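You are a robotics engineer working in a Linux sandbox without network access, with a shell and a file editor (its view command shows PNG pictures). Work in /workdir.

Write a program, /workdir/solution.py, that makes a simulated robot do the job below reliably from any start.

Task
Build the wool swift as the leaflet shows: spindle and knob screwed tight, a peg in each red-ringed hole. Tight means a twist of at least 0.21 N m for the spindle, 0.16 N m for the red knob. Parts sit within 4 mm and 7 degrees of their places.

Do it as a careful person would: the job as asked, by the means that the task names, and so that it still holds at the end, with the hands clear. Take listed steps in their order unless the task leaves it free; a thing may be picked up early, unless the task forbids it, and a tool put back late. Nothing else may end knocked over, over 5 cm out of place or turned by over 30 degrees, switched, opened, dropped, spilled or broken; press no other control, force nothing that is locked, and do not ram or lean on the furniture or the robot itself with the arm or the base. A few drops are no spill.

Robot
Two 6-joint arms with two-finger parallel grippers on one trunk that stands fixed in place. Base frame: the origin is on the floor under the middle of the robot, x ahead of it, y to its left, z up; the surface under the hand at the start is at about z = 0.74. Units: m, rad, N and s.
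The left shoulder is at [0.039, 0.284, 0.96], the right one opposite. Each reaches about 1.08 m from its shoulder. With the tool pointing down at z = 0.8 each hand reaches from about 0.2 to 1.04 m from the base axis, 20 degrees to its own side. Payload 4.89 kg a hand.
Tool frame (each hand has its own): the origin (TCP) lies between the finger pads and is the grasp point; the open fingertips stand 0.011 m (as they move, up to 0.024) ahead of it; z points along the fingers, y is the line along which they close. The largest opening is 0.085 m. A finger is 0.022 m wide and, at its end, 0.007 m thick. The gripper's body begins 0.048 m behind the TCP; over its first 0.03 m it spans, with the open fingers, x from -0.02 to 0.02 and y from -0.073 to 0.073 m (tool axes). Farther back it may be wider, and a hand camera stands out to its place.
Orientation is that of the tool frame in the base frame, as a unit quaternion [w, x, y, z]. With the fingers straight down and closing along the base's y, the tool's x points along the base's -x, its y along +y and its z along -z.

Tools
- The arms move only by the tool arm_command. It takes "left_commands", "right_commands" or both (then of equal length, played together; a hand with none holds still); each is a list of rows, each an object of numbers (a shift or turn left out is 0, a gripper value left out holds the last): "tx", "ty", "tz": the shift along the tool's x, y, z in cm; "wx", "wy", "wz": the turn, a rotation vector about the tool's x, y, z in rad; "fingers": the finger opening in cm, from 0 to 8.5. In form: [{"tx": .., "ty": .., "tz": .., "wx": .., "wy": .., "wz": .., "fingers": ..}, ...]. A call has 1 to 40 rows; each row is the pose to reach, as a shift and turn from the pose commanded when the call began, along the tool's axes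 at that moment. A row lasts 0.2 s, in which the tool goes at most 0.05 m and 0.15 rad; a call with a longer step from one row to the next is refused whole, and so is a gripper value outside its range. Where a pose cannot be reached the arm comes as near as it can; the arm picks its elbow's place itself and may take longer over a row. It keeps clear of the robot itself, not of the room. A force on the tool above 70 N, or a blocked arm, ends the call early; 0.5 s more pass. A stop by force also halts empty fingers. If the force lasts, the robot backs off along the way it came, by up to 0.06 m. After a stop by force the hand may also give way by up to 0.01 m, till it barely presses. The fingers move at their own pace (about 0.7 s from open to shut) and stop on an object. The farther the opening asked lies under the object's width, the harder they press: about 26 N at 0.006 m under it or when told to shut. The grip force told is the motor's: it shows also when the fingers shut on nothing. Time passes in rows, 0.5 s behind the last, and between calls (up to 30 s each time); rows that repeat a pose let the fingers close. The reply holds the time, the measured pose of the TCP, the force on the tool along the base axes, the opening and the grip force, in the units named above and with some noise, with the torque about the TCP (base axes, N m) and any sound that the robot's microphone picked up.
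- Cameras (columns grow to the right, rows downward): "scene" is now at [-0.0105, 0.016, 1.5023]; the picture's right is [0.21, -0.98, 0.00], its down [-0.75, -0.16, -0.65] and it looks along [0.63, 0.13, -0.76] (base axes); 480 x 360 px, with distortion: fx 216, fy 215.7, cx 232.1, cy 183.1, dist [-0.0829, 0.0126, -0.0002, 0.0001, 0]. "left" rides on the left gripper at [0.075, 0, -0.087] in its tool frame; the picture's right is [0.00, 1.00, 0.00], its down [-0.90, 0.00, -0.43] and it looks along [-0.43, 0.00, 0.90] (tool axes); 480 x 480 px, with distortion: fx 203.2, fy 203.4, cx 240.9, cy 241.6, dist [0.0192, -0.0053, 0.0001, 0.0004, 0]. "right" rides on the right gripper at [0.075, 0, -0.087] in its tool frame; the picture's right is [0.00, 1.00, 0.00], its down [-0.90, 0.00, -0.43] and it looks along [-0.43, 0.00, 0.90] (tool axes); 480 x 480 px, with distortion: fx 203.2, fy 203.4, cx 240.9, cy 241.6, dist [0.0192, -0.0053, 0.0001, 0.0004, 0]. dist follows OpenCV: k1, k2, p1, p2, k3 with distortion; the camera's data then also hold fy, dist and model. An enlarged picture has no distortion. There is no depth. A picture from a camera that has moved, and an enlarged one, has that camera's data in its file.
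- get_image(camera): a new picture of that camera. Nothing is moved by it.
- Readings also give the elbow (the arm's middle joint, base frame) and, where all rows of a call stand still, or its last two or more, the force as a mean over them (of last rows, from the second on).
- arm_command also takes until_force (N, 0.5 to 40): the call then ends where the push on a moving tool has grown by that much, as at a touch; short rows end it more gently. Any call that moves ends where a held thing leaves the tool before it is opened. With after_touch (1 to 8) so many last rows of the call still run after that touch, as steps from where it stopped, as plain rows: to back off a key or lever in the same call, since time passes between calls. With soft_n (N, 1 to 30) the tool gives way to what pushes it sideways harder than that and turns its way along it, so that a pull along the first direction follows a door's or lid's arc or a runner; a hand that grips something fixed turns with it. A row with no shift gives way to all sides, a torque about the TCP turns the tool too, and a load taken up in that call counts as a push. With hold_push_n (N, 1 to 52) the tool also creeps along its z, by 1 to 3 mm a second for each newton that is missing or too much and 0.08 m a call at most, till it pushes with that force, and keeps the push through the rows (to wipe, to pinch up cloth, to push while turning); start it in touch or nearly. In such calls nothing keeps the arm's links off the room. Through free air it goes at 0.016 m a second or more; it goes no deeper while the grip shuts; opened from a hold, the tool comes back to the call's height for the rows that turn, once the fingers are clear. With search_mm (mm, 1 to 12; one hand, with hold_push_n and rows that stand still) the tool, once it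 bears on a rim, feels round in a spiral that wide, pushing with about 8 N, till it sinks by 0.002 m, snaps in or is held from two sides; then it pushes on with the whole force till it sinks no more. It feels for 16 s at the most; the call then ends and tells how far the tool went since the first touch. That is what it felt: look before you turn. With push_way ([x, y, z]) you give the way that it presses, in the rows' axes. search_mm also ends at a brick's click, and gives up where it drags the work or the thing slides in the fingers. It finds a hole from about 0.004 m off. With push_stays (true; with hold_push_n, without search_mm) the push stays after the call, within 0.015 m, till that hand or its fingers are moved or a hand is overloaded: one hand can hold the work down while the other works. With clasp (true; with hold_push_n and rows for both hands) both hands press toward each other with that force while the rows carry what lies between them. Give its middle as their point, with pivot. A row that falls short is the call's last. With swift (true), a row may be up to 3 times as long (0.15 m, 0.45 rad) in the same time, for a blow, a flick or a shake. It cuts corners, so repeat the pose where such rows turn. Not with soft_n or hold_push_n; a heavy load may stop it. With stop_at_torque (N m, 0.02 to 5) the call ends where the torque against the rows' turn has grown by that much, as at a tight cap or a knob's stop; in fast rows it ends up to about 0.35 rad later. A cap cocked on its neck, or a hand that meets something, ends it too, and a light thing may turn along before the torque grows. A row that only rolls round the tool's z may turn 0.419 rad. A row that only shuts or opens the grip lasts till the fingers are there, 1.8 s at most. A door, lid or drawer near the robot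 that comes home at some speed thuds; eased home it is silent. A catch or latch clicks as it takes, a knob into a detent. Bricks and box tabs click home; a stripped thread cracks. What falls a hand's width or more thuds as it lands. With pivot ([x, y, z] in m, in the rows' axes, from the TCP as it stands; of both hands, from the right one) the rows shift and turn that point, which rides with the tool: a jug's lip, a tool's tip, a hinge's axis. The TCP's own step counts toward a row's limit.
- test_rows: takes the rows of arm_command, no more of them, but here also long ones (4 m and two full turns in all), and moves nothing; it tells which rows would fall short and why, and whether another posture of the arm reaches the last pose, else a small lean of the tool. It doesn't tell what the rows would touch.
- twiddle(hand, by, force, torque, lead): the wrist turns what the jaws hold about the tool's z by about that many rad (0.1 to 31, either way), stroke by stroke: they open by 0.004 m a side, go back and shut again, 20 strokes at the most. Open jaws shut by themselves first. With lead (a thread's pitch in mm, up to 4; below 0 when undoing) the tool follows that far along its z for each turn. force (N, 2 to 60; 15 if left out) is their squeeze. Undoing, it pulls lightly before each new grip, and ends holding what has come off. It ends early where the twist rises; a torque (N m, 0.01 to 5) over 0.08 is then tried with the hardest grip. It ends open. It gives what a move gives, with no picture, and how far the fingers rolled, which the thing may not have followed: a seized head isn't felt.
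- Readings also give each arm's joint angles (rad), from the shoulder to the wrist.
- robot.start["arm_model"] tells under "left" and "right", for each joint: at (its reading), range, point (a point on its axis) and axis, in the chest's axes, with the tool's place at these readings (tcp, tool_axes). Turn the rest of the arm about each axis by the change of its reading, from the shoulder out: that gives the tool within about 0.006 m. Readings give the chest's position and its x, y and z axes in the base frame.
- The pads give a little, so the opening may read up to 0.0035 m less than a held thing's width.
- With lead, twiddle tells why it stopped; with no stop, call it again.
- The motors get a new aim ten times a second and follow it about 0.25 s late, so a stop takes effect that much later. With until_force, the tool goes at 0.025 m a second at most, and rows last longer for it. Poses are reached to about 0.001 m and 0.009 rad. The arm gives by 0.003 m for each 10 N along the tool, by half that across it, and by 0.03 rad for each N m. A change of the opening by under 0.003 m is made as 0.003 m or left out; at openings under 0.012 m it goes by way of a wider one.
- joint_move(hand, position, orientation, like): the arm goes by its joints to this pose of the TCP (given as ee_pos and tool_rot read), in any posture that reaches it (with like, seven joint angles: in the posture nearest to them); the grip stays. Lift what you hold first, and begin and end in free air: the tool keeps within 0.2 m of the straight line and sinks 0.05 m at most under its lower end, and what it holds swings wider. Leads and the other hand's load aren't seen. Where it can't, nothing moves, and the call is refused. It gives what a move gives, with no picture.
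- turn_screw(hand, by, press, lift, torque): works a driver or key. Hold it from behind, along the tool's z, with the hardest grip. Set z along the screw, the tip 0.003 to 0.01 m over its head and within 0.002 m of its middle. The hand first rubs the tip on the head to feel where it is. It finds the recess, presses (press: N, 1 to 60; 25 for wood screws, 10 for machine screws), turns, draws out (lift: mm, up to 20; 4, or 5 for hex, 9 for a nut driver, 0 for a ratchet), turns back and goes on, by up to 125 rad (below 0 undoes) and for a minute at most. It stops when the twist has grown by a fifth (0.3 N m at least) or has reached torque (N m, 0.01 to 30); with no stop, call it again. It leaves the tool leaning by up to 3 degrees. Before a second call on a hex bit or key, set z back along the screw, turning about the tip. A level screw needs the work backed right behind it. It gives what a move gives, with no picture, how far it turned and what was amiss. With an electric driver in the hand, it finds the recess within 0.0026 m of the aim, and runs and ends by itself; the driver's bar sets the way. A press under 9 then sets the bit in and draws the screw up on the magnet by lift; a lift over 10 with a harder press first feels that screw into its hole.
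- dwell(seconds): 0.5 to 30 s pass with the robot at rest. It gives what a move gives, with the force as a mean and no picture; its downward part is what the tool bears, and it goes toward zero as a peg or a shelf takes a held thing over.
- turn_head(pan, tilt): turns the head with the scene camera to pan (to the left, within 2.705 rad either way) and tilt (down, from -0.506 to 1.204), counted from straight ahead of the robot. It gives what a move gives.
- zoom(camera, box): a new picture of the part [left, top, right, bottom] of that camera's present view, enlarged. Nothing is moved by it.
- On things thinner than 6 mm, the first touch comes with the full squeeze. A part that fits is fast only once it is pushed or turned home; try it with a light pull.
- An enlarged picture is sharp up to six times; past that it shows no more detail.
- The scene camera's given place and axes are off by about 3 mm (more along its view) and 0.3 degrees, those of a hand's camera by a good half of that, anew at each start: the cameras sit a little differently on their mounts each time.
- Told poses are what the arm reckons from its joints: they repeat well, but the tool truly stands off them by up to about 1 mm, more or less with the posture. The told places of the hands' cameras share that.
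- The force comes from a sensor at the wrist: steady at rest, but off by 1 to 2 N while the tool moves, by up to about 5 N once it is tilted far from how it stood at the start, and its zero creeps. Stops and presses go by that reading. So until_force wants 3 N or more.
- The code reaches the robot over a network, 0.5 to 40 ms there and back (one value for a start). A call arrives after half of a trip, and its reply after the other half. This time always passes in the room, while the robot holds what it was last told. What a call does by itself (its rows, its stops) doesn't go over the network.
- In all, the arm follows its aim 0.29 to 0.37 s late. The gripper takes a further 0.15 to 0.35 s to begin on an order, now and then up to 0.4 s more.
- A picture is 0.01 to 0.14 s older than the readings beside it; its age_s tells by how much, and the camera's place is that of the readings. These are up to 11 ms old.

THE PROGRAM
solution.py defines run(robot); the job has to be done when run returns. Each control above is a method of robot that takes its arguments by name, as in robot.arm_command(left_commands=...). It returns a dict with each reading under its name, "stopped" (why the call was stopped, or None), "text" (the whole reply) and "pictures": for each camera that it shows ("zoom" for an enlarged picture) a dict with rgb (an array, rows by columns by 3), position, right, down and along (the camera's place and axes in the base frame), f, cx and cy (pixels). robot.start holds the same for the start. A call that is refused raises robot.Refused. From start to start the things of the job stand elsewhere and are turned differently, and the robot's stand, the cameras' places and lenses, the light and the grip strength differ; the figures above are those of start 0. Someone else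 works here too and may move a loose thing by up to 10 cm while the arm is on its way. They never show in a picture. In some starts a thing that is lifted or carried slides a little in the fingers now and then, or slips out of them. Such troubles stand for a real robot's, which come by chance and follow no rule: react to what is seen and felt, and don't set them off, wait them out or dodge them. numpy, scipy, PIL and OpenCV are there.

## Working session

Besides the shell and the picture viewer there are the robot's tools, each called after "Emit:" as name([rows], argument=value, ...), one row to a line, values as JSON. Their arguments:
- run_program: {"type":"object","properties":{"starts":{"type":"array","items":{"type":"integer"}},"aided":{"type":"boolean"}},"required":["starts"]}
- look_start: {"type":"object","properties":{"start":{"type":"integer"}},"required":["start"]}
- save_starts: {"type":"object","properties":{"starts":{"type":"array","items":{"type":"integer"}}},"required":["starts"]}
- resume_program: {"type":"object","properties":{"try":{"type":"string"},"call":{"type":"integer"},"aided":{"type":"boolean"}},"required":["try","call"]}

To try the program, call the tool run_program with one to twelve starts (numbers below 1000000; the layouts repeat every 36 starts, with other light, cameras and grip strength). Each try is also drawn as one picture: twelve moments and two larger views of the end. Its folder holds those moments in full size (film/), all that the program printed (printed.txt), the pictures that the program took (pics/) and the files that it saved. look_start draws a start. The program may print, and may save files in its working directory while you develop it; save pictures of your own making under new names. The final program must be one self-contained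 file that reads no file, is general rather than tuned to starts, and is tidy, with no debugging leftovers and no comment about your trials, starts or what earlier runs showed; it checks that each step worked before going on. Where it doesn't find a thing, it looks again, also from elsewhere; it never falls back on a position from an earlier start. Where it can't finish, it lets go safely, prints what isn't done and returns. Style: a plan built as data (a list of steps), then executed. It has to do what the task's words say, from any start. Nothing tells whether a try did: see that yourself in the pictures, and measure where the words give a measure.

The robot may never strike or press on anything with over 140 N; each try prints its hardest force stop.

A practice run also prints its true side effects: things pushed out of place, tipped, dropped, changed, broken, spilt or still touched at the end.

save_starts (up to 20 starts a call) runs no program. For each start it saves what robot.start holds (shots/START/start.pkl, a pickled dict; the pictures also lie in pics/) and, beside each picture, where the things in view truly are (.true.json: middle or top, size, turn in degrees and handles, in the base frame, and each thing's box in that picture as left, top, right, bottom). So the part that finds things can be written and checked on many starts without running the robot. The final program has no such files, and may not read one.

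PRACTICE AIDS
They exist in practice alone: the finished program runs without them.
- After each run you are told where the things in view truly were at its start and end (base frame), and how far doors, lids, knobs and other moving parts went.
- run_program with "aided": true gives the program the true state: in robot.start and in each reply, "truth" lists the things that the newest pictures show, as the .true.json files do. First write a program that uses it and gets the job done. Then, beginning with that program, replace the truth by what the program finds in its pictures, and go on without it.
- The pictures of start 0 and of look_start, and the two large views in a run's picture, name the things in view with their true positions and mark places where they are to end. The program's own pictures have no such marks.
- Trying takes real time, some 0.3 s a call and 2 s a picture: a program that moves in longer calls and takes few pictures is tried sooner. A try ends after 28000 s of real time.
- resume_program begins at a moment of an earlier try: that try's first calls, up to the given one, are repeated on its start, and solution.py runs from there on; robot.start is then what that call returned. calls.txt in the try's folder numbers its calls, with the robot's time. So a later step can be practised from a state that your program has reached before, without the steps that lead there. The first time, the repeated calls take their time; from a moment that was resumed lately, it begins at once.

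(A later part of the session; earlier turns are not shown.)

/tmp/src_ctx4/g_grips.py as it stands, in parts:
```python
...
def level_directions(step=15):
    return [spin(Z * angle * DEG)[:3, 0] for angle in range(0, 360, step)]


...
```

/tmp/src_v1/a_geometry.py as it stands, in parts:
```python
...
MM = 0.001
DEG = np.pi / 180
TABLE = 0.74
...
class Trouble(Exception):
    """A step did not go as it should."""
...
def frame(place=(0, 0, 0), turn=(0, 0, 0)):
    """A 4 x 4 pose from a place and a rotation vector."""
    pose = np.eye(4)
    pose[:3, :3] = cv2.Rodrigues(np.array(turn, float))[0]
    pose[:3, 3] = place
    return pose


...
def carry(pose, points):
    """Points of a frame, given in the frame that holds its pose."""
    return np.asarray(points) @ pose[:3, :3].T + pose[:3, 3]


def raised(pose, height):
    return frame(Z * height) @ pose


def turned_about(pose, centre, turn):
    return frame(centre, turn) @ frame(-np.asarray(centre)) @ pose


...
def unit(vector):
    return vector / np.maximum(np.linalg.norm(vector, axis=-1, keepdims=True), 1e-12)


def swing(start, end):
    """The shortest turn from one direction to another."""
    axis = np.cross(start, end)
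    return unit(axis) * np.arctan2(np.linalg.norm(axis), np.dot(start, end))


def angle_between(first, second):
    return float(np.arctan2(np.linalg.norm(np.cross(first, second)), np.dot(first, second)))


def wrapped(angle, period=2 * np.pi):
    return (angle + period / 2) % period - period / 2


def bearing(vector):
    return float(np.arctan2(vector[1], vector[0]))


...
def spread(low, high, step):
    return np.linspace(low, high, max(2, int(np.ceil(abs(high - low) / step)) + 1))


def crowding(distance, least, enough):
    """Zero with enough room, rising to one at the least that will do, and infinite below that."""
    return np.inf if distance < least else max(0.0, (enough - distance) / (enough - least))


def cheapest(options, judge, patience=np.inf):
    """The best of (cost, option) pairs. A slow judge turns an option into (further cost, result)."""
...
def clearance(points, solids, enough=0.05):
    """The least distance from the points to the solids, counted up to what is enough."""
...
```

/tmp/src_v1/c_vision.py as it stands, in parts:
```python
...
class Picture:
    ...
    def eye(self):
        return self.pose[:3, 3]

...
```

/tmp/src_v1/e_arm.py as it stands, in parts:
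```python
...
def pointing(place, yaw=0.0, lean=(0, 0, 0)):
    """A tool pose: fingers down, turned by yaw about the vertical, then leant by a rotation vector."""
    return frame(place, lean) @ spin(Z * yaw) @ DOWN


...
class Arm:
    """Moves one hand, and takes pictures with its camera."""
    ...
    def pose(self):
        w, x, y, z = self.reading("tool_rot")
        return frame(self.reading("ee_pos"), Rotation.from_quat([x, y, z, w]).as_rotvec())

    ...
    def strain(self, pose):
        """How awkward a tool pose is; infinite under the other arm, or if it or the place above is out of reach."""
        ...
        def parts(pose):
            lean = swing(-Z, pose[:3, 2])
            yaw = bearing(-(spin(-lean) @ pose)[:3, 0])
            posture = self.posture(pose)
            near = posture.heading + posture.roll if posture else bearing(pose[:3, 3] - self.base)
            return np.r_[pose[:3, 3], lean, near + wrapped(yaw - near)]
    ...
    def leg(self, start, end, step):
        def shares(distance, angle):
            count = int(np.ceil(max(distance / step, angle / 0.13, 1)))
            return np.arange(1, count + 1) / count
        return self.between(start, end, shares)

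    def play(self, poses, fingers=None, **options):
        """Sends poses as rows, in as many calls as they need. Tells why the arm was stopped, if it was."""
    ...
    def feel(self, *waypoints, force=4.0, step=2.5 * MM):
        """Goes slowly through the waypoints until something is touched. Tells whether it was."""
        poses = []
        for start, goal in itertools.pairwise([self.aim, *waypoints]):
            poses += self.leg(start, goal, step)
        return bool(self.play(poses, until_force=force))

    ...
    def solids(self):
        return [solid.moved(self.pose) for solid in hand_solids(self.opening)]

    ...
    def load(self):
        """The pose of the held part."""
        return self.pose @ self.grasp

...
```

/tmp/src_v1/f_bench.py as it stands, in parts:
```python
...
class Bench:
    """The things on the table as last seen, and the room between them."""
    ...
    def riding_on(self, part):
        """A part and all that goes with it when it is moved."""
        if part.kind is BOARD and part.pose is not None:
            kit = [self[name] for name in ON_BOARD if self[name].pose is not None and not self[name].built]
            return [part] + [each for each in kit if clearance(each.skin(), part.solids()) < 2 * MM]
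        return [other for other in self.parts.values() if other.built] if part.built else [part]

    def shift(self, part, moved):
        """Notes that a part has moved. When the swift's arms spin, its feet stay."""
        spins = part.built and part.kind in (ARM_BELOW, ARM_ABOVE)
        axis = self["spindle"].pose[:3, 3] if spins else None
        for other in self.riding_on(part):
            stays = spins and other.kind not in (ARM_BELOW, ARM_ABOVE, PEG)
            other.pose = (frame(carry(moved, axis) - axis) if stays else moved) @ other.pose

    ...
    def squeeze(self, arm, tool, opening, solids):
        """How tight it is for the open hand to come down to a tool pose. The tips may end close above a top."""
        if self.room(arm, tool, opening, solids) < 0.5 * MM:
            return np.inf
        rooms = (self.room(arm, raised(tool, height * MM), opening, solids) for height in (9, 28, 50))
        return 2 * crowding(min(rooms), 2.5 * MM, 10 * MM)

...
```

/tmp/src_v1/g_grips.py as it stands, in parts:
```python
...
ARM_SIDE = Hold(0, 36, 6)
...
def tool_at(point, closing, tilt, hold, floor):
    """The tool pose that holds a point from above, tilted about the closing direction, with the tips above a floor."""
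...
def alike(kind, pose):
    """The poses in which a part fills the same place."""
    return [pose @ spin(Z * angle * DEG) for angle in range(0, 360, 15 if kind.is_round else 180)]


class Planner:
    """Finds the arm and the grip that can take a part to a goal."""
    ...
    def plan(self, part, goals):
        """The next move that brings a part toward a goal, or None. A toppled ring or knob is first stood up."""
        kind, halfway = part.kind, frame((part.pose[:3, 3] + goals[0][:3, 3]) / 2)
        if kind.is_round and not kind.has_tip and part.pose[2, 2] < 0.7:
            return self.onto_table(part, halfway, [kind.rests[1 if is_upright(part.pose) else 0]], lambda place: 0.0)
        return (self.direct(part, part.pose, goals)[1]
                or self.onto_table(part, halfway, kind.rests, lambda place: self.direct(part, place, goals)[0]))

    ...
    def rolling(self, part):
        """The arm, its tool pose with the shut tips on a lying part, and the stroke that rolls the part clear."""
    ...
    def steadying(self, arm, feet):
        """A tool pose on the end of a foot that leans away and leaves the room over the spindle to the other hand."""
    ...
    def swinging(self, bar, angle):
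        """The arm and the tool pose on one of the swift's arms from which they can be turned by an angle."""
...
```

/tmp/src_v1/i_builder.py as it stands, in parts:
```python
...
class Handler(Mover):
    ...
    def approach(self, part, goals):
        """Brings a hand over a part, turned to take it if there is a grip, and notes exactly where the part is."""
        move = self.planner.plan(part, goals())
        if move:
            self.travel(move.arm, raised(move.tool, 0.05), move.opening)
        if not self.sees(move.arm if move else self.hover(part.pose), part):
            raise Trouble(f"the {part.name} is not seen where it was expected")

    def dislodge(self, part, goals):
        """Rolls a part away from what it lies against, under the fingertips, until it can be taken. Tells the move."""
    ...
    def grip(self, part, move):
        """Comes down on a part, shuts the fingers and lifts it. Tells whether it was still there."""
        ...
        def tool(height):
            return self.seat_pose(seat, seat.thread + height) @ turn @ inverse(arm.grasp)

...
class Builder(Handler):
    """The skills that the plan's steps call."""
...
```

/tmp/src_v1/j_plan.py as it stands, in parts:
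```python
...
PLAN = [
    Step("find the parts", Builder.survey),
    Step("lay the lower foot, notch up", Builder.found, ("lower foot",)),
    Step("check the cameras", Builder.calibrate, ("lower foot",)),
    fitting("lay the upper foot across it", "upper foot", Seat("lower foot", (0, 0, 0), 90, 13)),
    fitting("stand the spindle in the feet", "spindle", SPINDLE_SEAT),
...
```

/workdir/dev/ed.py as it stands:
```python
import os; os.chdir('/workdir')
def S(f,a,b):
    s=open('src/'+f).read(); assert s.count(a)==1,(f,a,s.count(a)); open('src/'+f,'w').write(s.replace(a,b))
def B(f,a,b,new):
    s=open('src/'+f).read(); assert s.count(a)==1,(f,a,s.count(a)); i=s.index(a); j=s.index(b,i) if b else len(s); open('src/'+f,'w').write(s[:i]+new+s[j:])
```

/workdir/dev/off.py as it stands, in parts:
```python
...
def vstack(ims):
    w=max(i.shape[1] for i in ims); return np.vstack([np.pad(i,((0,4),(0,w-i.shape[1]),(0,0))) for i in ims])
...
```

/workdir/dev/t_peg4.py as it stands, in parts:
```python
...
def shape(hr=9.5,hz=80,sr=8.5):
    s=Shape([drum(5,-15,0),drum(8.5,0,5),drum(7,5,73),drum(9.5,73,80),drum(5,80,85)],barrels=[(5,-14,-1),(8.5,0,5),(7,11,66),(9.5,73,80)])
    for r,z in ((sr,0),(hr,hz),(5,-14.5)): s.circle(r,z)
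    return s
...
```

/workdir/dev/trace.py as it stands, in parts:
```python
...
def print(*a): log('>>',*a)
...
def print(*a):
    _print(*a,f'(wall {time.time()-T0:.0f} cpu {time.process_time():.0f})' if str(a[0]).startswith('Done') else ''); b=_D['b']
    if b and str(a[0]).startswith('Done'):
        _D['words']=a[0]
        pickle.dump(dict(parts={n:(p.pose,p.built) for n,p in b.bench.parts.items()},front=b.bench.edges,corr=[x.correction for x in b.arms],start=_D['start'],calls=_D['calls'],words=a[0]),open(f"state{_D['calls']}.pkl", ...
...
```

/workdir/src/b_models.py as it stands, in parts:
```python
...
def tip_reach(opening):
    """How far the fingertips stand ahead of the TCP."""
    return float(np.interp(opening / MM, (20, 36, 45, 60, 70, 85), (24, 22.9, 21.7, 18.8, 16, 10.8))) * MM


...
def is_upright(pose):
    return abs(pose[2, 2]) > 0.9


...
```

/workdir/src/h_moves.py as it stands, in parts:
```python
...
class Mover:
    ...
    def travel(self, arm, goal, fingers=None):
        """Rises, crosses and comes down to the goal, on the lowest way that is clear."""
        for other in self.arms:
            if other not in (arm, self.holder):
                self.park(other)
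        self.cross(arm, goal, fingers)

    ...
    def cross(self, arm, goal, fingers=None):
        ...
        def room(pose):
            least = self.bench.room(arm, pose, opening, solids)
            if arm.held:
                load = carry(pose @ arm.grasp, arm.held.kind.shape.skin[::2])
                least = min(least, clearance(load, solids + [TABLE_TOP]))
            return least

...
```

View /tmp/f.png

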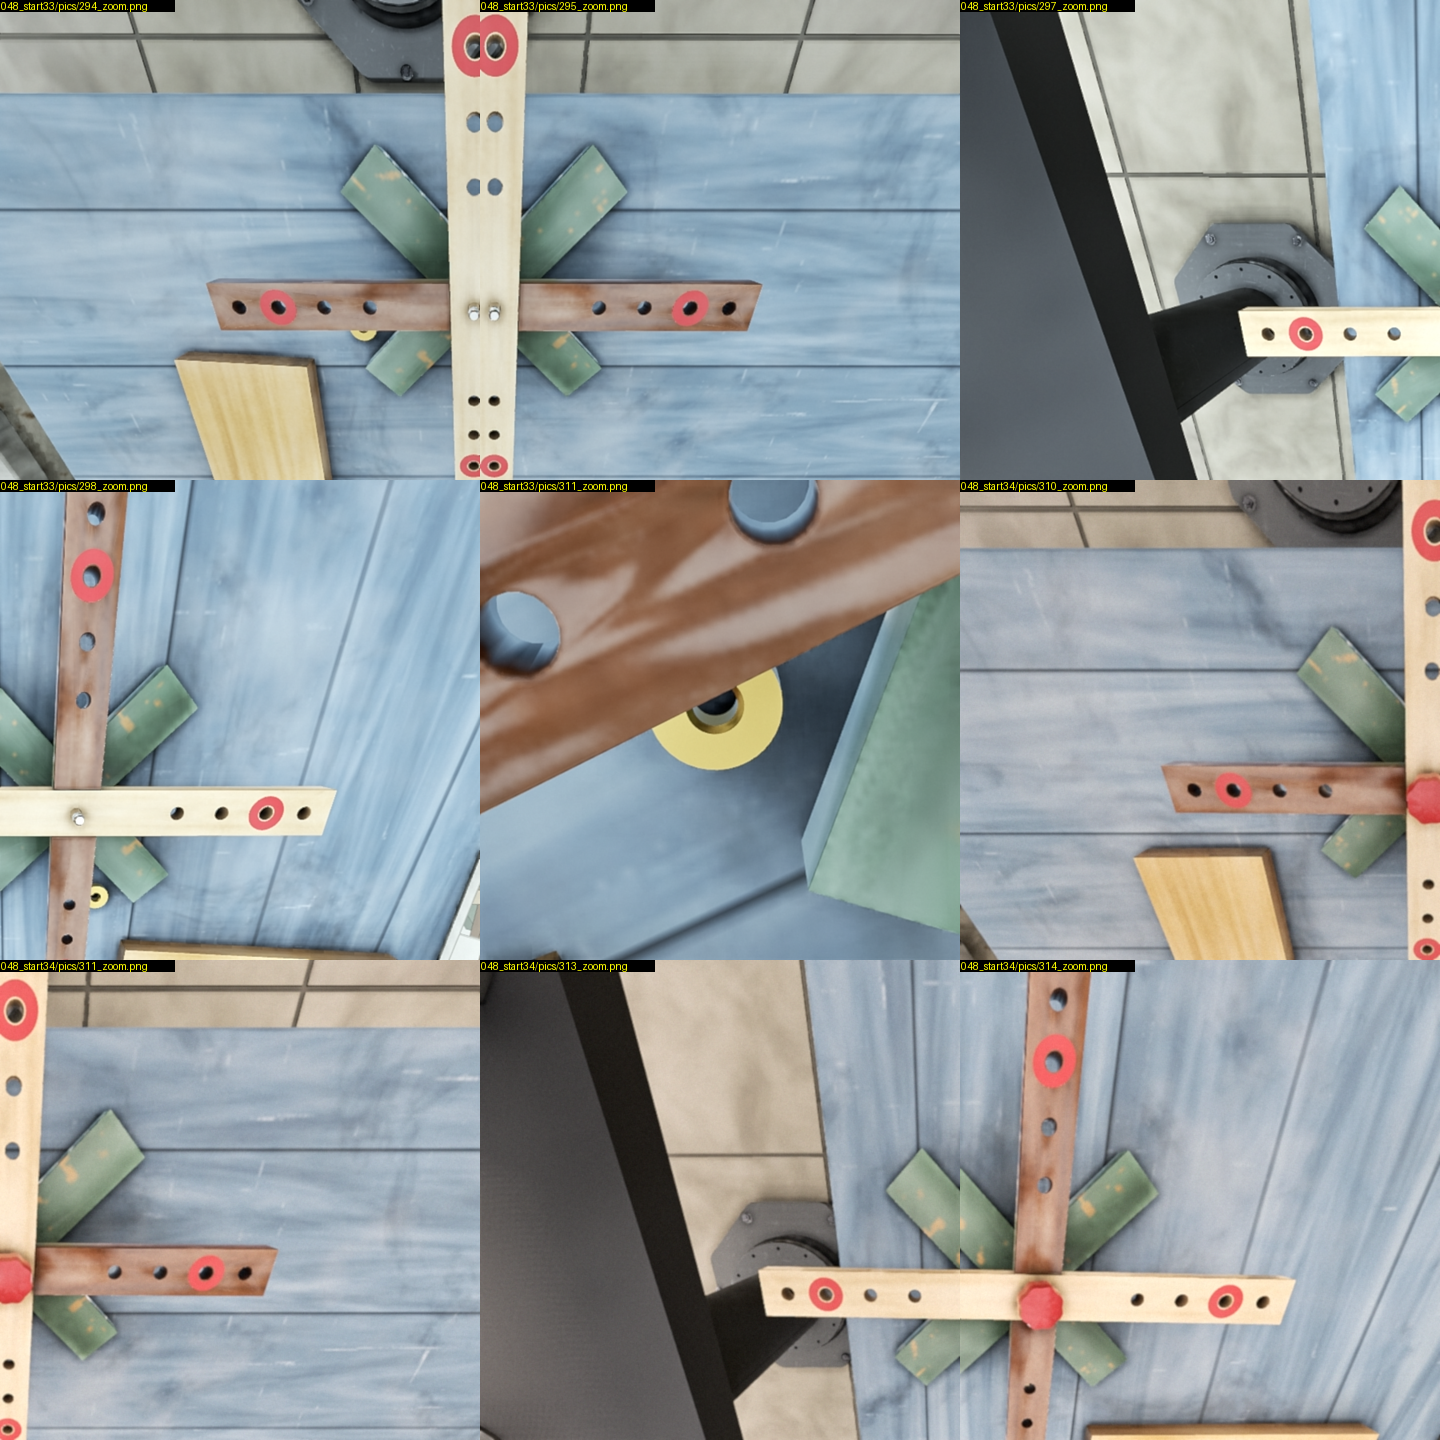

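```bash
cd /workdir && cat dev/fake.py | head -40; ls runs/044_start2?/state* runs/045_start2?/state* | tr '\n' ' '; echo; grep -h -B3 "Done: set the arms\|Done: check the arms" runs/04[3-5]*/log.txt | cut -c1-160 | head -80
```

```text
from off import *
class FakeLink:
    def __init__(s,n): s.state=pickle.load(open(f'/workdir/shots/{n}/start.pkl','rb'))
def arms_of(n):
    l=FakeLink(n); return [Arm(l,x) for x in('left','right')]
NAMES={'parts board':'parts board','lower foot':'lower foot','upper foot':'upper foot','dark arm':'dark arm','pale arm':'pale arm','spindle':'spindle','spacer':'wooden spacer','bearing ring':'bearing ring','collar':'brass collar','knob':'red knob'}
def desc(m):
    t=m.tool; 
    return f"{m.arm.side[0]} w{m.width*1000:.0f}/{m.opening*1000:.0f} lean{angle_between(t[:3,2],-Z)/DEG:.0f}"+('' if m.is_last else f' VIA {np.round(m.goal[:2,3],2)}')
runs/045_start22/state14.pkl runs/045_start22/state157.pkl runs/045_start22/state174.pkl runs/045_start22/state191.pkl runs/045_start22/state206.pkl runs/045_start22/state222.pkl runs/045_start22/state238.pkl runs/045_start22/state253.pkl runs/045_start22/state287.pkl runs/045_start22/state300.pkl runs/045_start22/state317.pkl runs/045_start22/state333.pkl runs/045_start22/state349.pkl runs/045_start22/state373.pkl runs/045_start22/state375.pkl runs/045_start22/state376.pkl runs/045_start22/state47.pkl runs/045_start22/state66.pkl runs/045_start22/state83.pkl runs/045_start22/state99.pkl runs/045_start23/state116.pkl runs/045_start23/state135.pkl runs/045_start23/state14.pkl runs/045_start23/state153.pkl runs/045_start23/state176.pkl runs/045_start23/state196.pkl runs/045_start23/state211.pkl runs/045_start23/state227.pkl runs/045_start23/state268.pkl runs/045_start23/state28.pkl runs/045_start23/state283.pkl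 runs/045_start23/state300.pkl runs/045_start23/state316.pkl runs/045_start23/state332.pkl runs/045_start23/state348.pkl runs/045_start23/state350.pkl runs/045_start23/state351.pkl runs/045_start23/state47.pkl runs/045_start23/state66.pkl runs/045_start23/state82.pkl 
[304 989s]   feel l 4 free (0.5 -0.6 0.4) F [ 0 -1  0]
[305 991s]   shut l (36.0) 27.9
[310 998s]   track ov064 dark arm OK 0.99/91 (0.7 0.3 0.0) (0.3) err(1.3 0.0 -0.0) yaw-0.6 
[310 998s] >> Done: set the arms between the feet. (wall 1165 cpu 63)
--
[375 1131s]   track ov080 peg 4 OK 1.00/80 (0.5 0.6 0.4) (0.0) err(1.3 0.2 0.1) 
[375 1131s] >> Done: put in peg 4. (wall 1288 cpu 82)
[377 1134s]   track ov081 dark arm OK 0.97/155 (-0.1 -0.1 0.0) (0.1) err(0.5 -0.1 -0.0) yaw-0.5 
[377 1134s] >> Done: check the arms' angle. (wall 1290 cpu 83)
--
[273 1003s]   feel l 4 free (-0.4 0.1 0.3) F [ 0 -1  0]
[274 1005s]   shut l (36.0) 34.0
[279 1014s]   track ov064 dark arm OK 0.85/125 (0.0 -1.7 0.1) (-0.7) err(0.6 -1.2 -0.0) yaw-0.2 
[279 1014s] >> Done: set the arms between the feet. (wall 1112 cpu 68)
--
[343 1143s]   track ov080 peg 4 OK 0.91/92 (0.3 -0.1 0.0) (0.0) err(0.6 -0.6 0.7) 
[343 1143s] >> Done: put in peg 4. (wall 1236 cpu 86)
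[345 1146s]   track ov081 dark arm OK 0.91/151 (0.3 -0.1 0.5) (0.2) err(0.7 0.5 -0.0) yaw-0.9 
[345 1146s] >> Done: check the arms' angle. (wall 1237 cpu 86)
--
[294 993s]   feel l 4 free (0.4 -0.1 -0.1) F [-1  0  0]
[295 996s]   shut l (36.1) 20.5
[300 1005s]   track ov067 dark arm OK 0.82/121 (0.7 0.3 0.2) (-0.9) err(0.4 0.8 -0.0) yaw-0.5 
[300 1005s] >> Done: set the arms between the feet. (wall 1007 cpu 58)
--
[373 1142s]   track ov083 peg 4 OK 0.99/79 (0.2 0.3 -0.3) (0.0) err(-0.4 1.3 0.8) 
[373 1142s] >> Done: put in peg 4. (wall 1132 cpu 68)
[375 1145s]   track ov084 dark arm OK 0.95/162 (0.5 0.6 -0.2) (-0.0) err(-0.2 0.7 -0.0) yaw0.2 
[375 1145s] >> Done: check the arms' angle. (wall 1134 cpu 68)
--
[277 955s]   feel l 4 free (-0.3 0.2 -0.0) F [0 0 1]
[278 956s]   shut l (36.1) 28.5
[283 965s]   track ov061 dark arm OK 0.85/124 (-0.1 -1.6 0.2) (-0.7) err(0.6 -2.2 -0.0) yaw-1.1 
[283 965s] >> Done: set the arms between the feet. (wall 987 cpu 51)
--
[348 1088s]   track ov077 peg 4 OK 0.97/92 (0.4 -0.2 -0.2) (0.0) err(1.0 -0.6 -0.3) 
[348 1088s] >> Done: put in peg 4. (wall 1085 cpu 61)
[350 1090s]   track ov078 dark arm OK 0.96/163 (1.0 -0.3 -0.2) (0.0) err(1.5 -0.9 -0.0) yaw-0.9 
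[350 1090s] >> Done: check the arms' angle. (wall 1086 cpu 61)ls: cannot access 'runs/044_start2?/state*': No such file or directory
```

```bash
cd /workdir && cat > dev/t_mc.py <<'E'
exec(open('/workdir/dev/off.py').read())
class FL:
    def __init__(s,st): s.state=dict(st)
def world(run,n):
    st=pickle.load(open(f'/workdir/runs/{run}/state{n}.pkl','rb'))
    b=Bench(); b.edges=st['front']
    for k,(p,bu) in st['parts'].items(): b[k].pose,b[k].built=p,bu
    l=FL(st['start']); arms=[Arm(l,x) for x in('left','right')]
    return b,arms,Planner(b,arms)
def seat_of(b,name):
    seat=[s.arguments[1] for s in PLAN if s.skill is Builder.fit and s.arguments[0]==name][0]
    return b[seat.on].pose@frame(np.array(seat.place)*MM+Z*seat.thread*MM,Z*seat.yaw*DEG)
def swing_to(b,angle):
    bar=b['dark arm']; b.shift(bar,turned_about(np.eye(4),bar.pose[:3,3],Z*angle))
def desc(m):
    if m is None: return '  --  '
    return f"{m.arm.side[0]}{m.width*1000:.0f}/{angle_between(m.tool[:3,2],-Z)/DEG:02.0f}"+(' ' if m.is_last else 'v')
if __name__=='__main__':
  for name,n,rest in (('spacer',157,0),('bearing ring',174,0),('collar',222,0),('knob',238,0)):
    b,arms,pl=world('045_start22',n); part=b[name]; foot=b['lower foot'].pose
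    print(name,foot[:3,3],bearing(foot[:3,0])/DEG,b.edges,[k for k,p in b.parts.items() if p.built])
    R=part.kind.holds[0].width/2
    for v in (0.5,4,8,14,22,35):
        row=[]
        for u in (0.5,4,8,14,22,35,55,80):
            p=carry(foot,np.array([22.5+R+u,-(22.5+R+v),0])*MM)
            part.pose=frame((p[0],p[1],TABLE))@part.kind.rests[rest]
            if b['pale arm'].built:
                bar=b['dark arm']; swing_to(b,wrapped(bearing(p-foot[:3,3])-bearing(bar.pose[:3,0])-45*DEG,90*DEG))
            row.append(desc(pl.plan(part,alike(part.kind,seat_of(b,name)))))
        print(f'{v:5}',*row,flush=True)
E
time python3 dev/t_mc.py
```

```text
spacer [0.5109 0.113  0.753 ] -135.54516264820538 (np.float64(0.354), np.float64(-0.41400000000000003), np.float64(0.8969999999999999)) ['lower foot', 'upper foot', 'spindle']
  0.5   --     --     --     --   l38/00  l38/00  l38/00  l38/00 
    4   --     --     --     --   l38/00  l38/00  l38/00  l38/00 
    8   --     --     --     --   l38/00  l38/00  l38/00  l38/00 
   14   --     --     --   l38/46  l38/00  l38/00  l38/00  l38/00 
   22 l38/00  l38/00  l38/00  l38/00  l38/00  l38/00  l38/00  l38/00 
   35 l38/00  l38/00  l38/00  l38/00  l38/00  l38/00  l38/00  l38/00 
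bearing ring [0.5104 0.1132 0.753 ] -135.56078010013485 (np.float64(0.354), np.float64(-0.41400000000000003), np.float64(0.8969999999999999)) ['lower foot', 'upper foot', 'spindle', 'spacer']
  0.5   --     --     --     --   l42/00  l42/00  l42/00  l42/00 
    4   --     --     --     --   l42/00  l42/00  l42/00  l42/00 
    8   --     --     --     --   l42/00  l42/00  l42/00  l42/00 
   14   --     --     --     --   l42/00  l42/00  l42/00  l42/00 
   22 l42/00  l42/00  l42/00  l42/00  l42/00  l42/00  l42/00  l42/00 
   35 l42/00  l42/00  l42/00  l42/00  l42/00  l42/00  l42/00  l42/00 
collar [0.5114 0.1135 0.753 ] -135.48367833080616 (np.float64(0.354), np.float64(-0.41400000000000003), np.float64(0.8969999999999999)) ['lower foot', 'upper foot', 'dark arm', 'pale arm', 'spindle', 'spacer', 'bearing ring']
  0.5   --     --     --     --     --     --     --   l26/00 
    4   --     --     --     --     --     --     --   l26/00 
    8   --     --     --     --     --     --     --   l26/00 
   14   --     --     --     --     --     --     --   l26/00 
   22   --     --     --     --     --     --   l26/12  l26/00 
   35   --     --     --     --     --   l26/12  l26/12  l26/00 
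knob [0.5106 0.1133 0.753 ] -135.48367833080616 (np.float64(0.354), np.float64(-0.41400000000000003), np.float64(0.8969999999999999)) ['lower foot', 'upper foot', 'dark arm', 'pale arm', 'spindle', 'spacer', 'bearing ring', 'collar']
  0.5   --     --     --     --     --     --     --   l34/00 
    4   --     --     --     --     --     --     --   l34/00 
    8   --     --     --     --     --     --     --   l34/00 
Still running in the background as job /tmp/bash_jobs.1000/b53f43ddebf5 (pid 10964).
```

```bash
cd /workdir; cat /tmp/bash_jobs.1000/b53f43ddebf5/stdout | tail -8; cat /tmp/bash_jobs.1000/b53f43ddebf5/stderr; cat /tmp/bash_jobs.1000/b53f43ddebf5/rc; md5sum solution.py dev/solution_v2.py; cat src/*.py | md5sum
```

```text
   35   --     --     --     --     --   l26/12  l26/12  l26/00 
knob [0.5106 0.1133 0.753 ] -135.48367833080616 (np.float64(0.354), np.float64(-0.41400000000000003), np.float64(0.8969999999999999)) ['lower foot', 'upper foot', 'dark arm', 'pale arm', 'spindle', 'spacer', 'bearing ring', 'collar']
  0.5   --     --     --     --     --     --     --   l34/00 
    4   --     --     --     --     --     --     --   l34/00 
    8   --     --     --     --     --     --     --   l34/00 
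   14   --     --     --   l34/36  l34/36  l34/36  l34/36  l34/00 
   22   --     --     --   l34/36  l34/36  l34/36  l34/12  l34/00 
   35   --     --     --   l34/36  l34/36  l34/12  l34/00  l34/00 

real	11m8.312s
user	10m57.612s
sys	0m0.245s
0
afb7b68a412ed4a3ffd4ea9819844bc2  solution.py
afb7b68a412ed4a3ffd4ea9819844bc2  dev/solution_v2.py
afb7b68a412ed4a3ffd4ea9819844bc2  -
```

```bash
cd /workdir && cat > dev/q1.py <<'E'
exec(open('/workdir/dev/ed.py').read())
B('g_grips.py','    def rolling(self, part):','    def steadying(self','''    def dragging(self, part):
        """The arm, its tool pose with the shut tips behind a round part or on it, and the stroke that frees it."""
        others, skin, across = self.bench.solids(part), part.skin(), unit(np.cross(Z, part.pose[:3, 2]))
        away = max(level_directions() if is_upright(part.pose) else (across, -across),
                   key=lambda way: sum(clearance(skin + way * length, others) for length in (0.015, 0.04)))
        options = []
        for (cost, edge, lean, length), arm, side in itertools.product(touches(part, away), self.arms, (1, -1)):
            upright = pointing(Z * tip_reach(0) - away * 11 * MM, bearing(side * away))
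            tool = frame(edge, np.cross(Z, away) * lean) @ upright
            options.append((cost + arm.strain(tool), (arm, tool, away * length)))

        def judge(option):
            arm, tool, stroke = option
            poses = (tool, frame(stroke) @ tool, raised(tool, 0.02))
            return crowding(min(self.bench.room(arm, pose, 0, others) for pose in poses), MM, 3 * MM), option

        choice = cheapest(options, judge)[1]
        if choice is None:
            raise Trouble(f"there is no room to take the {part.name}")
        return choice

''')
S('g_grips.py','''def alike(kind, pose):''','''def touches(part, away):
    """Ways to draw a round part off with the shut fingertips: (cost, place of their leading edge, lean, stroke).
    They rake it from behind or, pressed onto its top, drag it if it stands and roll it if it lies."""
    stands, heights = is_upright(part.pose), part.skin()[:, 2]
    if not part.kind.is_round or (stands and part.kind.has_tip):
        return
    for hold, lean in itertools.product(part.kind.holds[:2], np.array([0, 15, 28, 40, 50]) * DEG):
        radius, middle = hold.width / 2 * MM, carry(part.pose, Z * hold.height * MM)
        crest = np.r_[middle[:2], heights.max()] if stands else middle + Z * radius
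        drop = crest[2] - heights.min() - 7 * MM
        yield 0, crest - away * (radius + 4 * MM + drop * np.tan(lean)) - Z * drop, lean, DRAG
        for lead in spread(0, radius - 3 * MM, 2 * MM) if stands else spread(4, 17, 1.5) * MM if not lean else ():
            yield 1 + lead / 4 / MM, crest + away * lead, lean, DRAG if stands else 2 * (20 * MM - lead)


def alike(kind, pose):''')
S('g_grips.py','STROKE = 85 * DEG\n','STROKE = 85 * DEG\nDRAG = 30 * MM\n')
E
python3 dev/q1.py
cat > dev/t_mc2.py <<'E'
exec(open('/workdir/dev/t_mc.py').read().split("if __name__")[0])
def dd(pl,part):
    try: arm,tool,stroke=pl.dragging(part)
    except Trouble: return '   ---   '
    edge=carry(tool,Z*tip_reach(0)); top=part.skin()[:,2].max()
    lead=(edge-carry(part.pose,part.kind.spots).mean(0))@unit(stroke)+11*MM*np.cos(angle_between(tool[:3,2],-Z))
    return f"{arm.side[0]}{angle_between(tool[:3,2],-Z)/DEG:02.0f} {lead*1000:+03.0f}/{np.linalg.norm(stroke)*1000:02.0f}"
if __name__=='__main__':
  for name,n,rest in (('spacer',157,0),('bearing ring',174,0),('collar',222,0),('knob',238,0),('knob',238,2)):
    b,arms,pl=world('045_start22',n); part=b[name]; foot=b['lower foot'].pose
    R=part.kind.holds[0].width/2
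    for su,sv in ((1,-1),(-1,1)):
     print(name,su,sv)
     for v in (0.5,6,14,30):
        row=[]
        for u in (0.5,6,14,30,55):
            p=carry(foot,np.array([su*(22.5+R+u),sv*(22.5+R+v),0])*MM)
            part.pose=frame((p[0],p[1],TABLE))@part.kind.rests[rest]
            if b['pale arm'].built:
                bar=b['dark arm']; swing_to(b,wrapped(bearing(p-foot[:3,3])-bearing(bar.pose[:3,0])-45*DEG,90*DEG))
            row.append(dd(pl,part))
        print(f'{v:5}',*row,sep='  ',flush=True)
E
time python3 dev/t_mc2.py
```

```text
spacer 1 -1
  0.5  l28 +00/30  l28 -00/30  l28 -00/30  l28 -00/30  l28 -00/30
    6  l28 +00/30  l00 -00/30  l00 +00/30  l15 -00/30  l00 +00/30
   14  l28 -00/30  l00 +00/30  l00 -00/30  l00 +00/30  l00 +00/30
   30  l28 -00/30  l15 +00/30  l00 +00/30  l00 -23/30  l00 -23/30
spacer -1 1
  0.5  l28 +00/30  l28 +00/30  l28 +00/30  l28 -00/30  l28 +00/30
    6  l28 +00/30  l00 -00/30  l00 -00/30  l00 +02/30  l00 +00/30
   14  l28 +00/30  l00 -00/30  l00 -00/30  l00 -00/30  l00 +00/30
   30  l28 -00/30  l00 +02/30  l00 -00/30  l00 -23/30  l00 -23/30
bearing ring 1 -1
  0.5  l40 +00/30  l40 -00/30  l40 -00/30  l40 -00/30  l00 +04/30
    6  l40 +00/30  l15 -00/30  l15 -00/30  l00 +00/30  l00 +00/30
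   14  l40 -00/30  l15 -00/30  l00 -00/30  l00 +00/30  l00 +00/30
   30  l40 -00/30  l00 +00/30  l00 +00/30  l00 -25/30  l00 -25/30
bearing ring -1 1
  0.5  l40 +00/30  l40 -00/30  l40 -00/30  l40 -00/30  l00 +04/30
    6  l40 +00/30  l15 -00/30  l15 +00/30  l00 -00/30  l00 +00/30
   14  l40 -00/30  l15 +00/30  l00 -00/30  l00 -00/30  l00 +00/30
   30  l40 -00/30  l00 -00/30  l00 -00/30  l00 -25/30  l00 -25/30
collar 1 -1
  0.5  l50 +05/30     ---        ---        ---        ---   
    6  l50 +08/30  l50 +00/30     ---        ---        ---   
   14     ---        ---     l40 +00/30     ---        ---   
   30     ---        ---        ---     l40 -19/30     ---   
collar -1 1
  0.5  l50 +07/30     ---        ---        ---        ---   
    6  l50 +08/30  l50 -00/30     ---        ---        ---   
   14     ---        ---     l40 +00/30     ---        ---   
   30     ---        ---        ---     l40 -19/30     ---   
knob 1 -1
  0.5  l40 +00/30     ---        ---        ---        ---   
    6  l40 +00/30  l40 +00/30     ---        ---        ---   
   14     ---        ---     l28 +00/30  l28 -00/30  l00 +00/30
   30     ---        ---     l28 -00/30  l15 -00/30  l00 +00/30
knob -1 1
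  0.5  l50 -00/30     ---        ---        ---        ---   
    6  l50 -00/30  l40 +00/30     ---        ---        ---   
   14     ---        ---     l28 +00/30  l28 +00/30  l00 +00/30
   30     ---        ---     l28 +00/30  l15 -00/30  l00 +00/30
knob 1 -1
  0.5  l40 +00/30     ---        ---        ---        ---   
    6  l40 +00/30  l40 +00/30     ---        ---        ---   
   14     ---        ---     l28 +00/30  l28 -00/30  l00 +00/30
   30     ---        ---     l28 -00/30  l15 -00/30  l00 +00/30
knob -1 1
  0.5  l50 -00/30     ---        ---        ---        ---   
    6  l50 -00/30  l40 +00/30     ---        ---        ---   
   14     ---        ---     l28 +00/30  l28 +00/30  l00 +00/30
   30     ---        ---     l28 +00/30  l15 -00/30  l00 +00/30
real	3m35.343s
user	3m35.221s
sys	0m0.090s
```

```bash
cd /workdir && cat > dev/q2.py <<'E'
exec(open('/workdir/dev/ed.py').read())
B('g_grips.py','    def dragging(self, part):','    def steadying(self','''    def dragging(self, part):
        """The arm, its tool pose with the shut tips behind a round part or on it, and the stroke that frees it."""
        others, skin, across = self.bench.solids(part), part.skin(), unit(np.cross(Z, part.pose[:3, 2]))
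        column, options = np.vstack([skin, skin + Z * 0.06]), []
        for away in level_directions() if is_upright(part.pose) else (across, -across):
            if clearance(skin + away * DRAG / 3, others) < min(clearance(skin, others), MM):
                continue
            tightness = -clearance(column + away * DRAG, others) / (5 * MM)
            for (cost, edge, lean, length), arm, side in itertools.product(touches(part, away), self.arms, (1, -1)):
                upright = pointing(Z * tip_reach(0) - away * 11 * MM, bearing(side * away))
                tool = frame(edge, np.cross(Z, away) * lean) @ upright
                options.append((tightness + cost + arm.strain(tool), (arm, tool, away * length)))

        def judge(option):
            arm, tool, stroke = option
            poses = (tool, frame(stroke) @ tool, raised(tool, 0.02))
            return 0.0 if all(self.bench.room(arm, pose, 0, others) > 1.5 * MM for pose in poses) else np.inf, option

        choice = cheapest(options, judge)[1]
        if choice is None:
            raise Trouble(f"there is no room to take the {part.name}")
        return choice

''')
E
python3 dev/q2.py
python3 - <<'E'
s=open('/workdir/dev/t_mc2.py').read()
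s=s.replace("""{np.linalg.norm(stroke)*1000:02.0f}\"""","""{np.linalg.norm(stroke)*1000:02.0f} {wrapped(bearing(stroke)-bearing(part.pose[:3,3]-pl.bench['lower foot'].pose[:3,3]))/DEG:+03.0f}\"""").replace("'   ---   '","'     ---     '").replace("((1,-1),(-1,1))","((1,-1),)").replace(",('knob',238,2)","")
open('/workdir/dev/t_mc2.py','w').write(s)
E
time python3 dev/t_mc2.py
```

```text
spacer 1 -1
  0.5  l15 -00/30 +01  l15 -00/30 -03  l15 -00/30 -22  l15 +00/30 -59  l15 +00/30 -66
    6  l15 -00/30 +04  l00 -00/30 +01  l00 +00/30 -19  l00 +00/30 -41  l00 +00/30 -63
   14  l28 -00/30 +23  l00 +00/30 +20  l00 -00/30 +01  l00 +00/30 -22  l00 +00/30 -60
   30  l28 -00/30 +45  l00 +00/30 +42  l00 +00/30 +23  l00 -23/30 +01  l00 -23/30 -38
bearing ring 1 -1
  0.5  l40 +00/30 +01  l40 -00/30 -18  l40 -00/30 -22  l28 -00/30 -59  l28 -00/30 -65
    6  l40 +00/30 +04  l00 -00/30 +01  l15 -00/30 -19  l00 +00/30 -40  l00 +00/30 -63
   14  l40 -00/30 +23  l00 -00/30 +05  l00 -00/30 +01  l00 +00/30 -21  l00 +00/30 -59
   30  r28 -00/30 +60  l00 +00/30 +42  l00 +00/30 +23  l00 -25/30 +01  l00 -25/30 -38
collar 1 -1
  0.5  l50 +05/30 +00  l50 +10/30 -04  r50 +08/30 +07  r50 +05/30 -01  r50 +05/30 -23
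    6  l50 +07/30 +05  l50 +00/30 +00  l50 +02/30 -05  r50 +00/30 -12  l40 +00/30 -20
   14       ---       l50 +00/30 +06  l40 +00/30 +00  l40 +00/30 -07  l28 +00/30 -16
   30  r40 +08/30 +02  l50 +00/30 +13  l40 +00/30 +08  l40 -19/30 +00  l28 -18/30 -09
knob 1 -1
  0.5  l40 +00/30 +00  l40 +00/30 -03  l40 +00/30 -08  l28 +00/30 -15  l15 -00/30 -37
    6  l40 +00/30 +04  l40 +00/30 +00  l40 +00/30 -04  l28 +00/30 -11  l00 +02/30 -49
   14  l40 +00/30 +09  l40 +00/30 +05  l28 +00/30 +00  l28 -00/30 -22  l00 +00/30 -45
   30  l28 +00/30 +16  l28 +00/30 +12  l28 -00/30 +23  l15 -00/30 +00  l28 -31/30 -08
real	1m52.101s
user	1m51.991s
sys	0m0.074s
```

```bash
cd /workdir && cat > dev/q3.py <<'E'
exec(open('/workdir/dev/ed.py').read())
S('g_grips.py','np.array([0, 15, 28, 40, 50]) * DEG','np.array([0, 15, 28, 38, 46, 53]) * DEG')
B('g_grips.py','    def swinging(self, bar, angle):',None,'''    def swinging(self, bars, angles):
        """The arm, its tool pose on one of the swift's arms, and one of the angles by which they are free to turn."""
        centre, solids, options = bars[0].pose[:3, 3], self.bench.solids(), []
        loose = self.bench.solids(*self.bench.riding_on(bars[0]))
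        for angle in angles:
            sweep = [carry(turned_about(bar.pose, centre, Z * turn), bar.kind.shape.skin)
                     for bar in bars for turn in spread(0, angle, 3 * DEG)[1:]]
            cost = abs(angle) + crowding(clearance(np.vstack(sweep), loose), 2 * MM, 15 * MM)
            for arm, bar, side, flip in itertools.product(self.arms, bars, (1, -1), (1, -1)):
                tool = tool_at(carry(bar.pose, X * side * 0.088), flip * bar.pose[:3, 1], 0, ARM_SIDE, TABLE)
                strain = arm.strain(tool) + arm.strain(turned_about(tool, centre, Z * angle))
                options.append((cost + strain, (arm, tool, angle)))
        choice = cheapest(options, lambda each: (self.bench.squeeze(*each[:2], ARM_SIDE.opening, solids), each))[1]
        if choice is None:
            raise Trouble("there is no room to turn the arms")
        return choice
''')
S('i_builder.py','''                    return move
        raise Trouble(f"the {part.name} was not found")
''','''                    return move
        if self.is_near_arms(part.lost_at):
            self.swing(self.find_arms().pose[:3, 0])
        raise Trouble(f"the {part.name} was not found")
''')
B('i_builder.py','    def dislodge(self, part, goals):','    def grip(self','''    def dislodge(self, part, goals):
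        """Turns the swift's arms away from over a part and draws it into the open, until it can be taken.
        Tells the move."""
        for _ in range(6):
            if not (self.is_near_arms(part.pose) and self.uncover(part)):
                self.drag(part)
            self.approach(part, goals, 12)
            move = self.planner.plan(part, goals())
            if move:
                return move
        raise Trouble(f"the {part.name} does not come clear")

    def drag(self, part):
        arm, tool, stroke = self.planner.dragging(part)
        self.travel(arm, raised(tool, 0.02), fingers=0)
        touched = arm.feel(raised(tool, -5 * MM), step=2 * MM)
        pressed = raised(arm.aim, -1.5 * MM * touched)
        arm.play([pressed, *arm.leg(pressed, frame(stroke) @ pressed, 2 * MM)])
        arm.move(raised(arm.aim, 0.02), step=4 * MM)
        part.pose = frame(stroke * 0.7) @ part.pose

''')
E
echo
```

```text
(no output)
```

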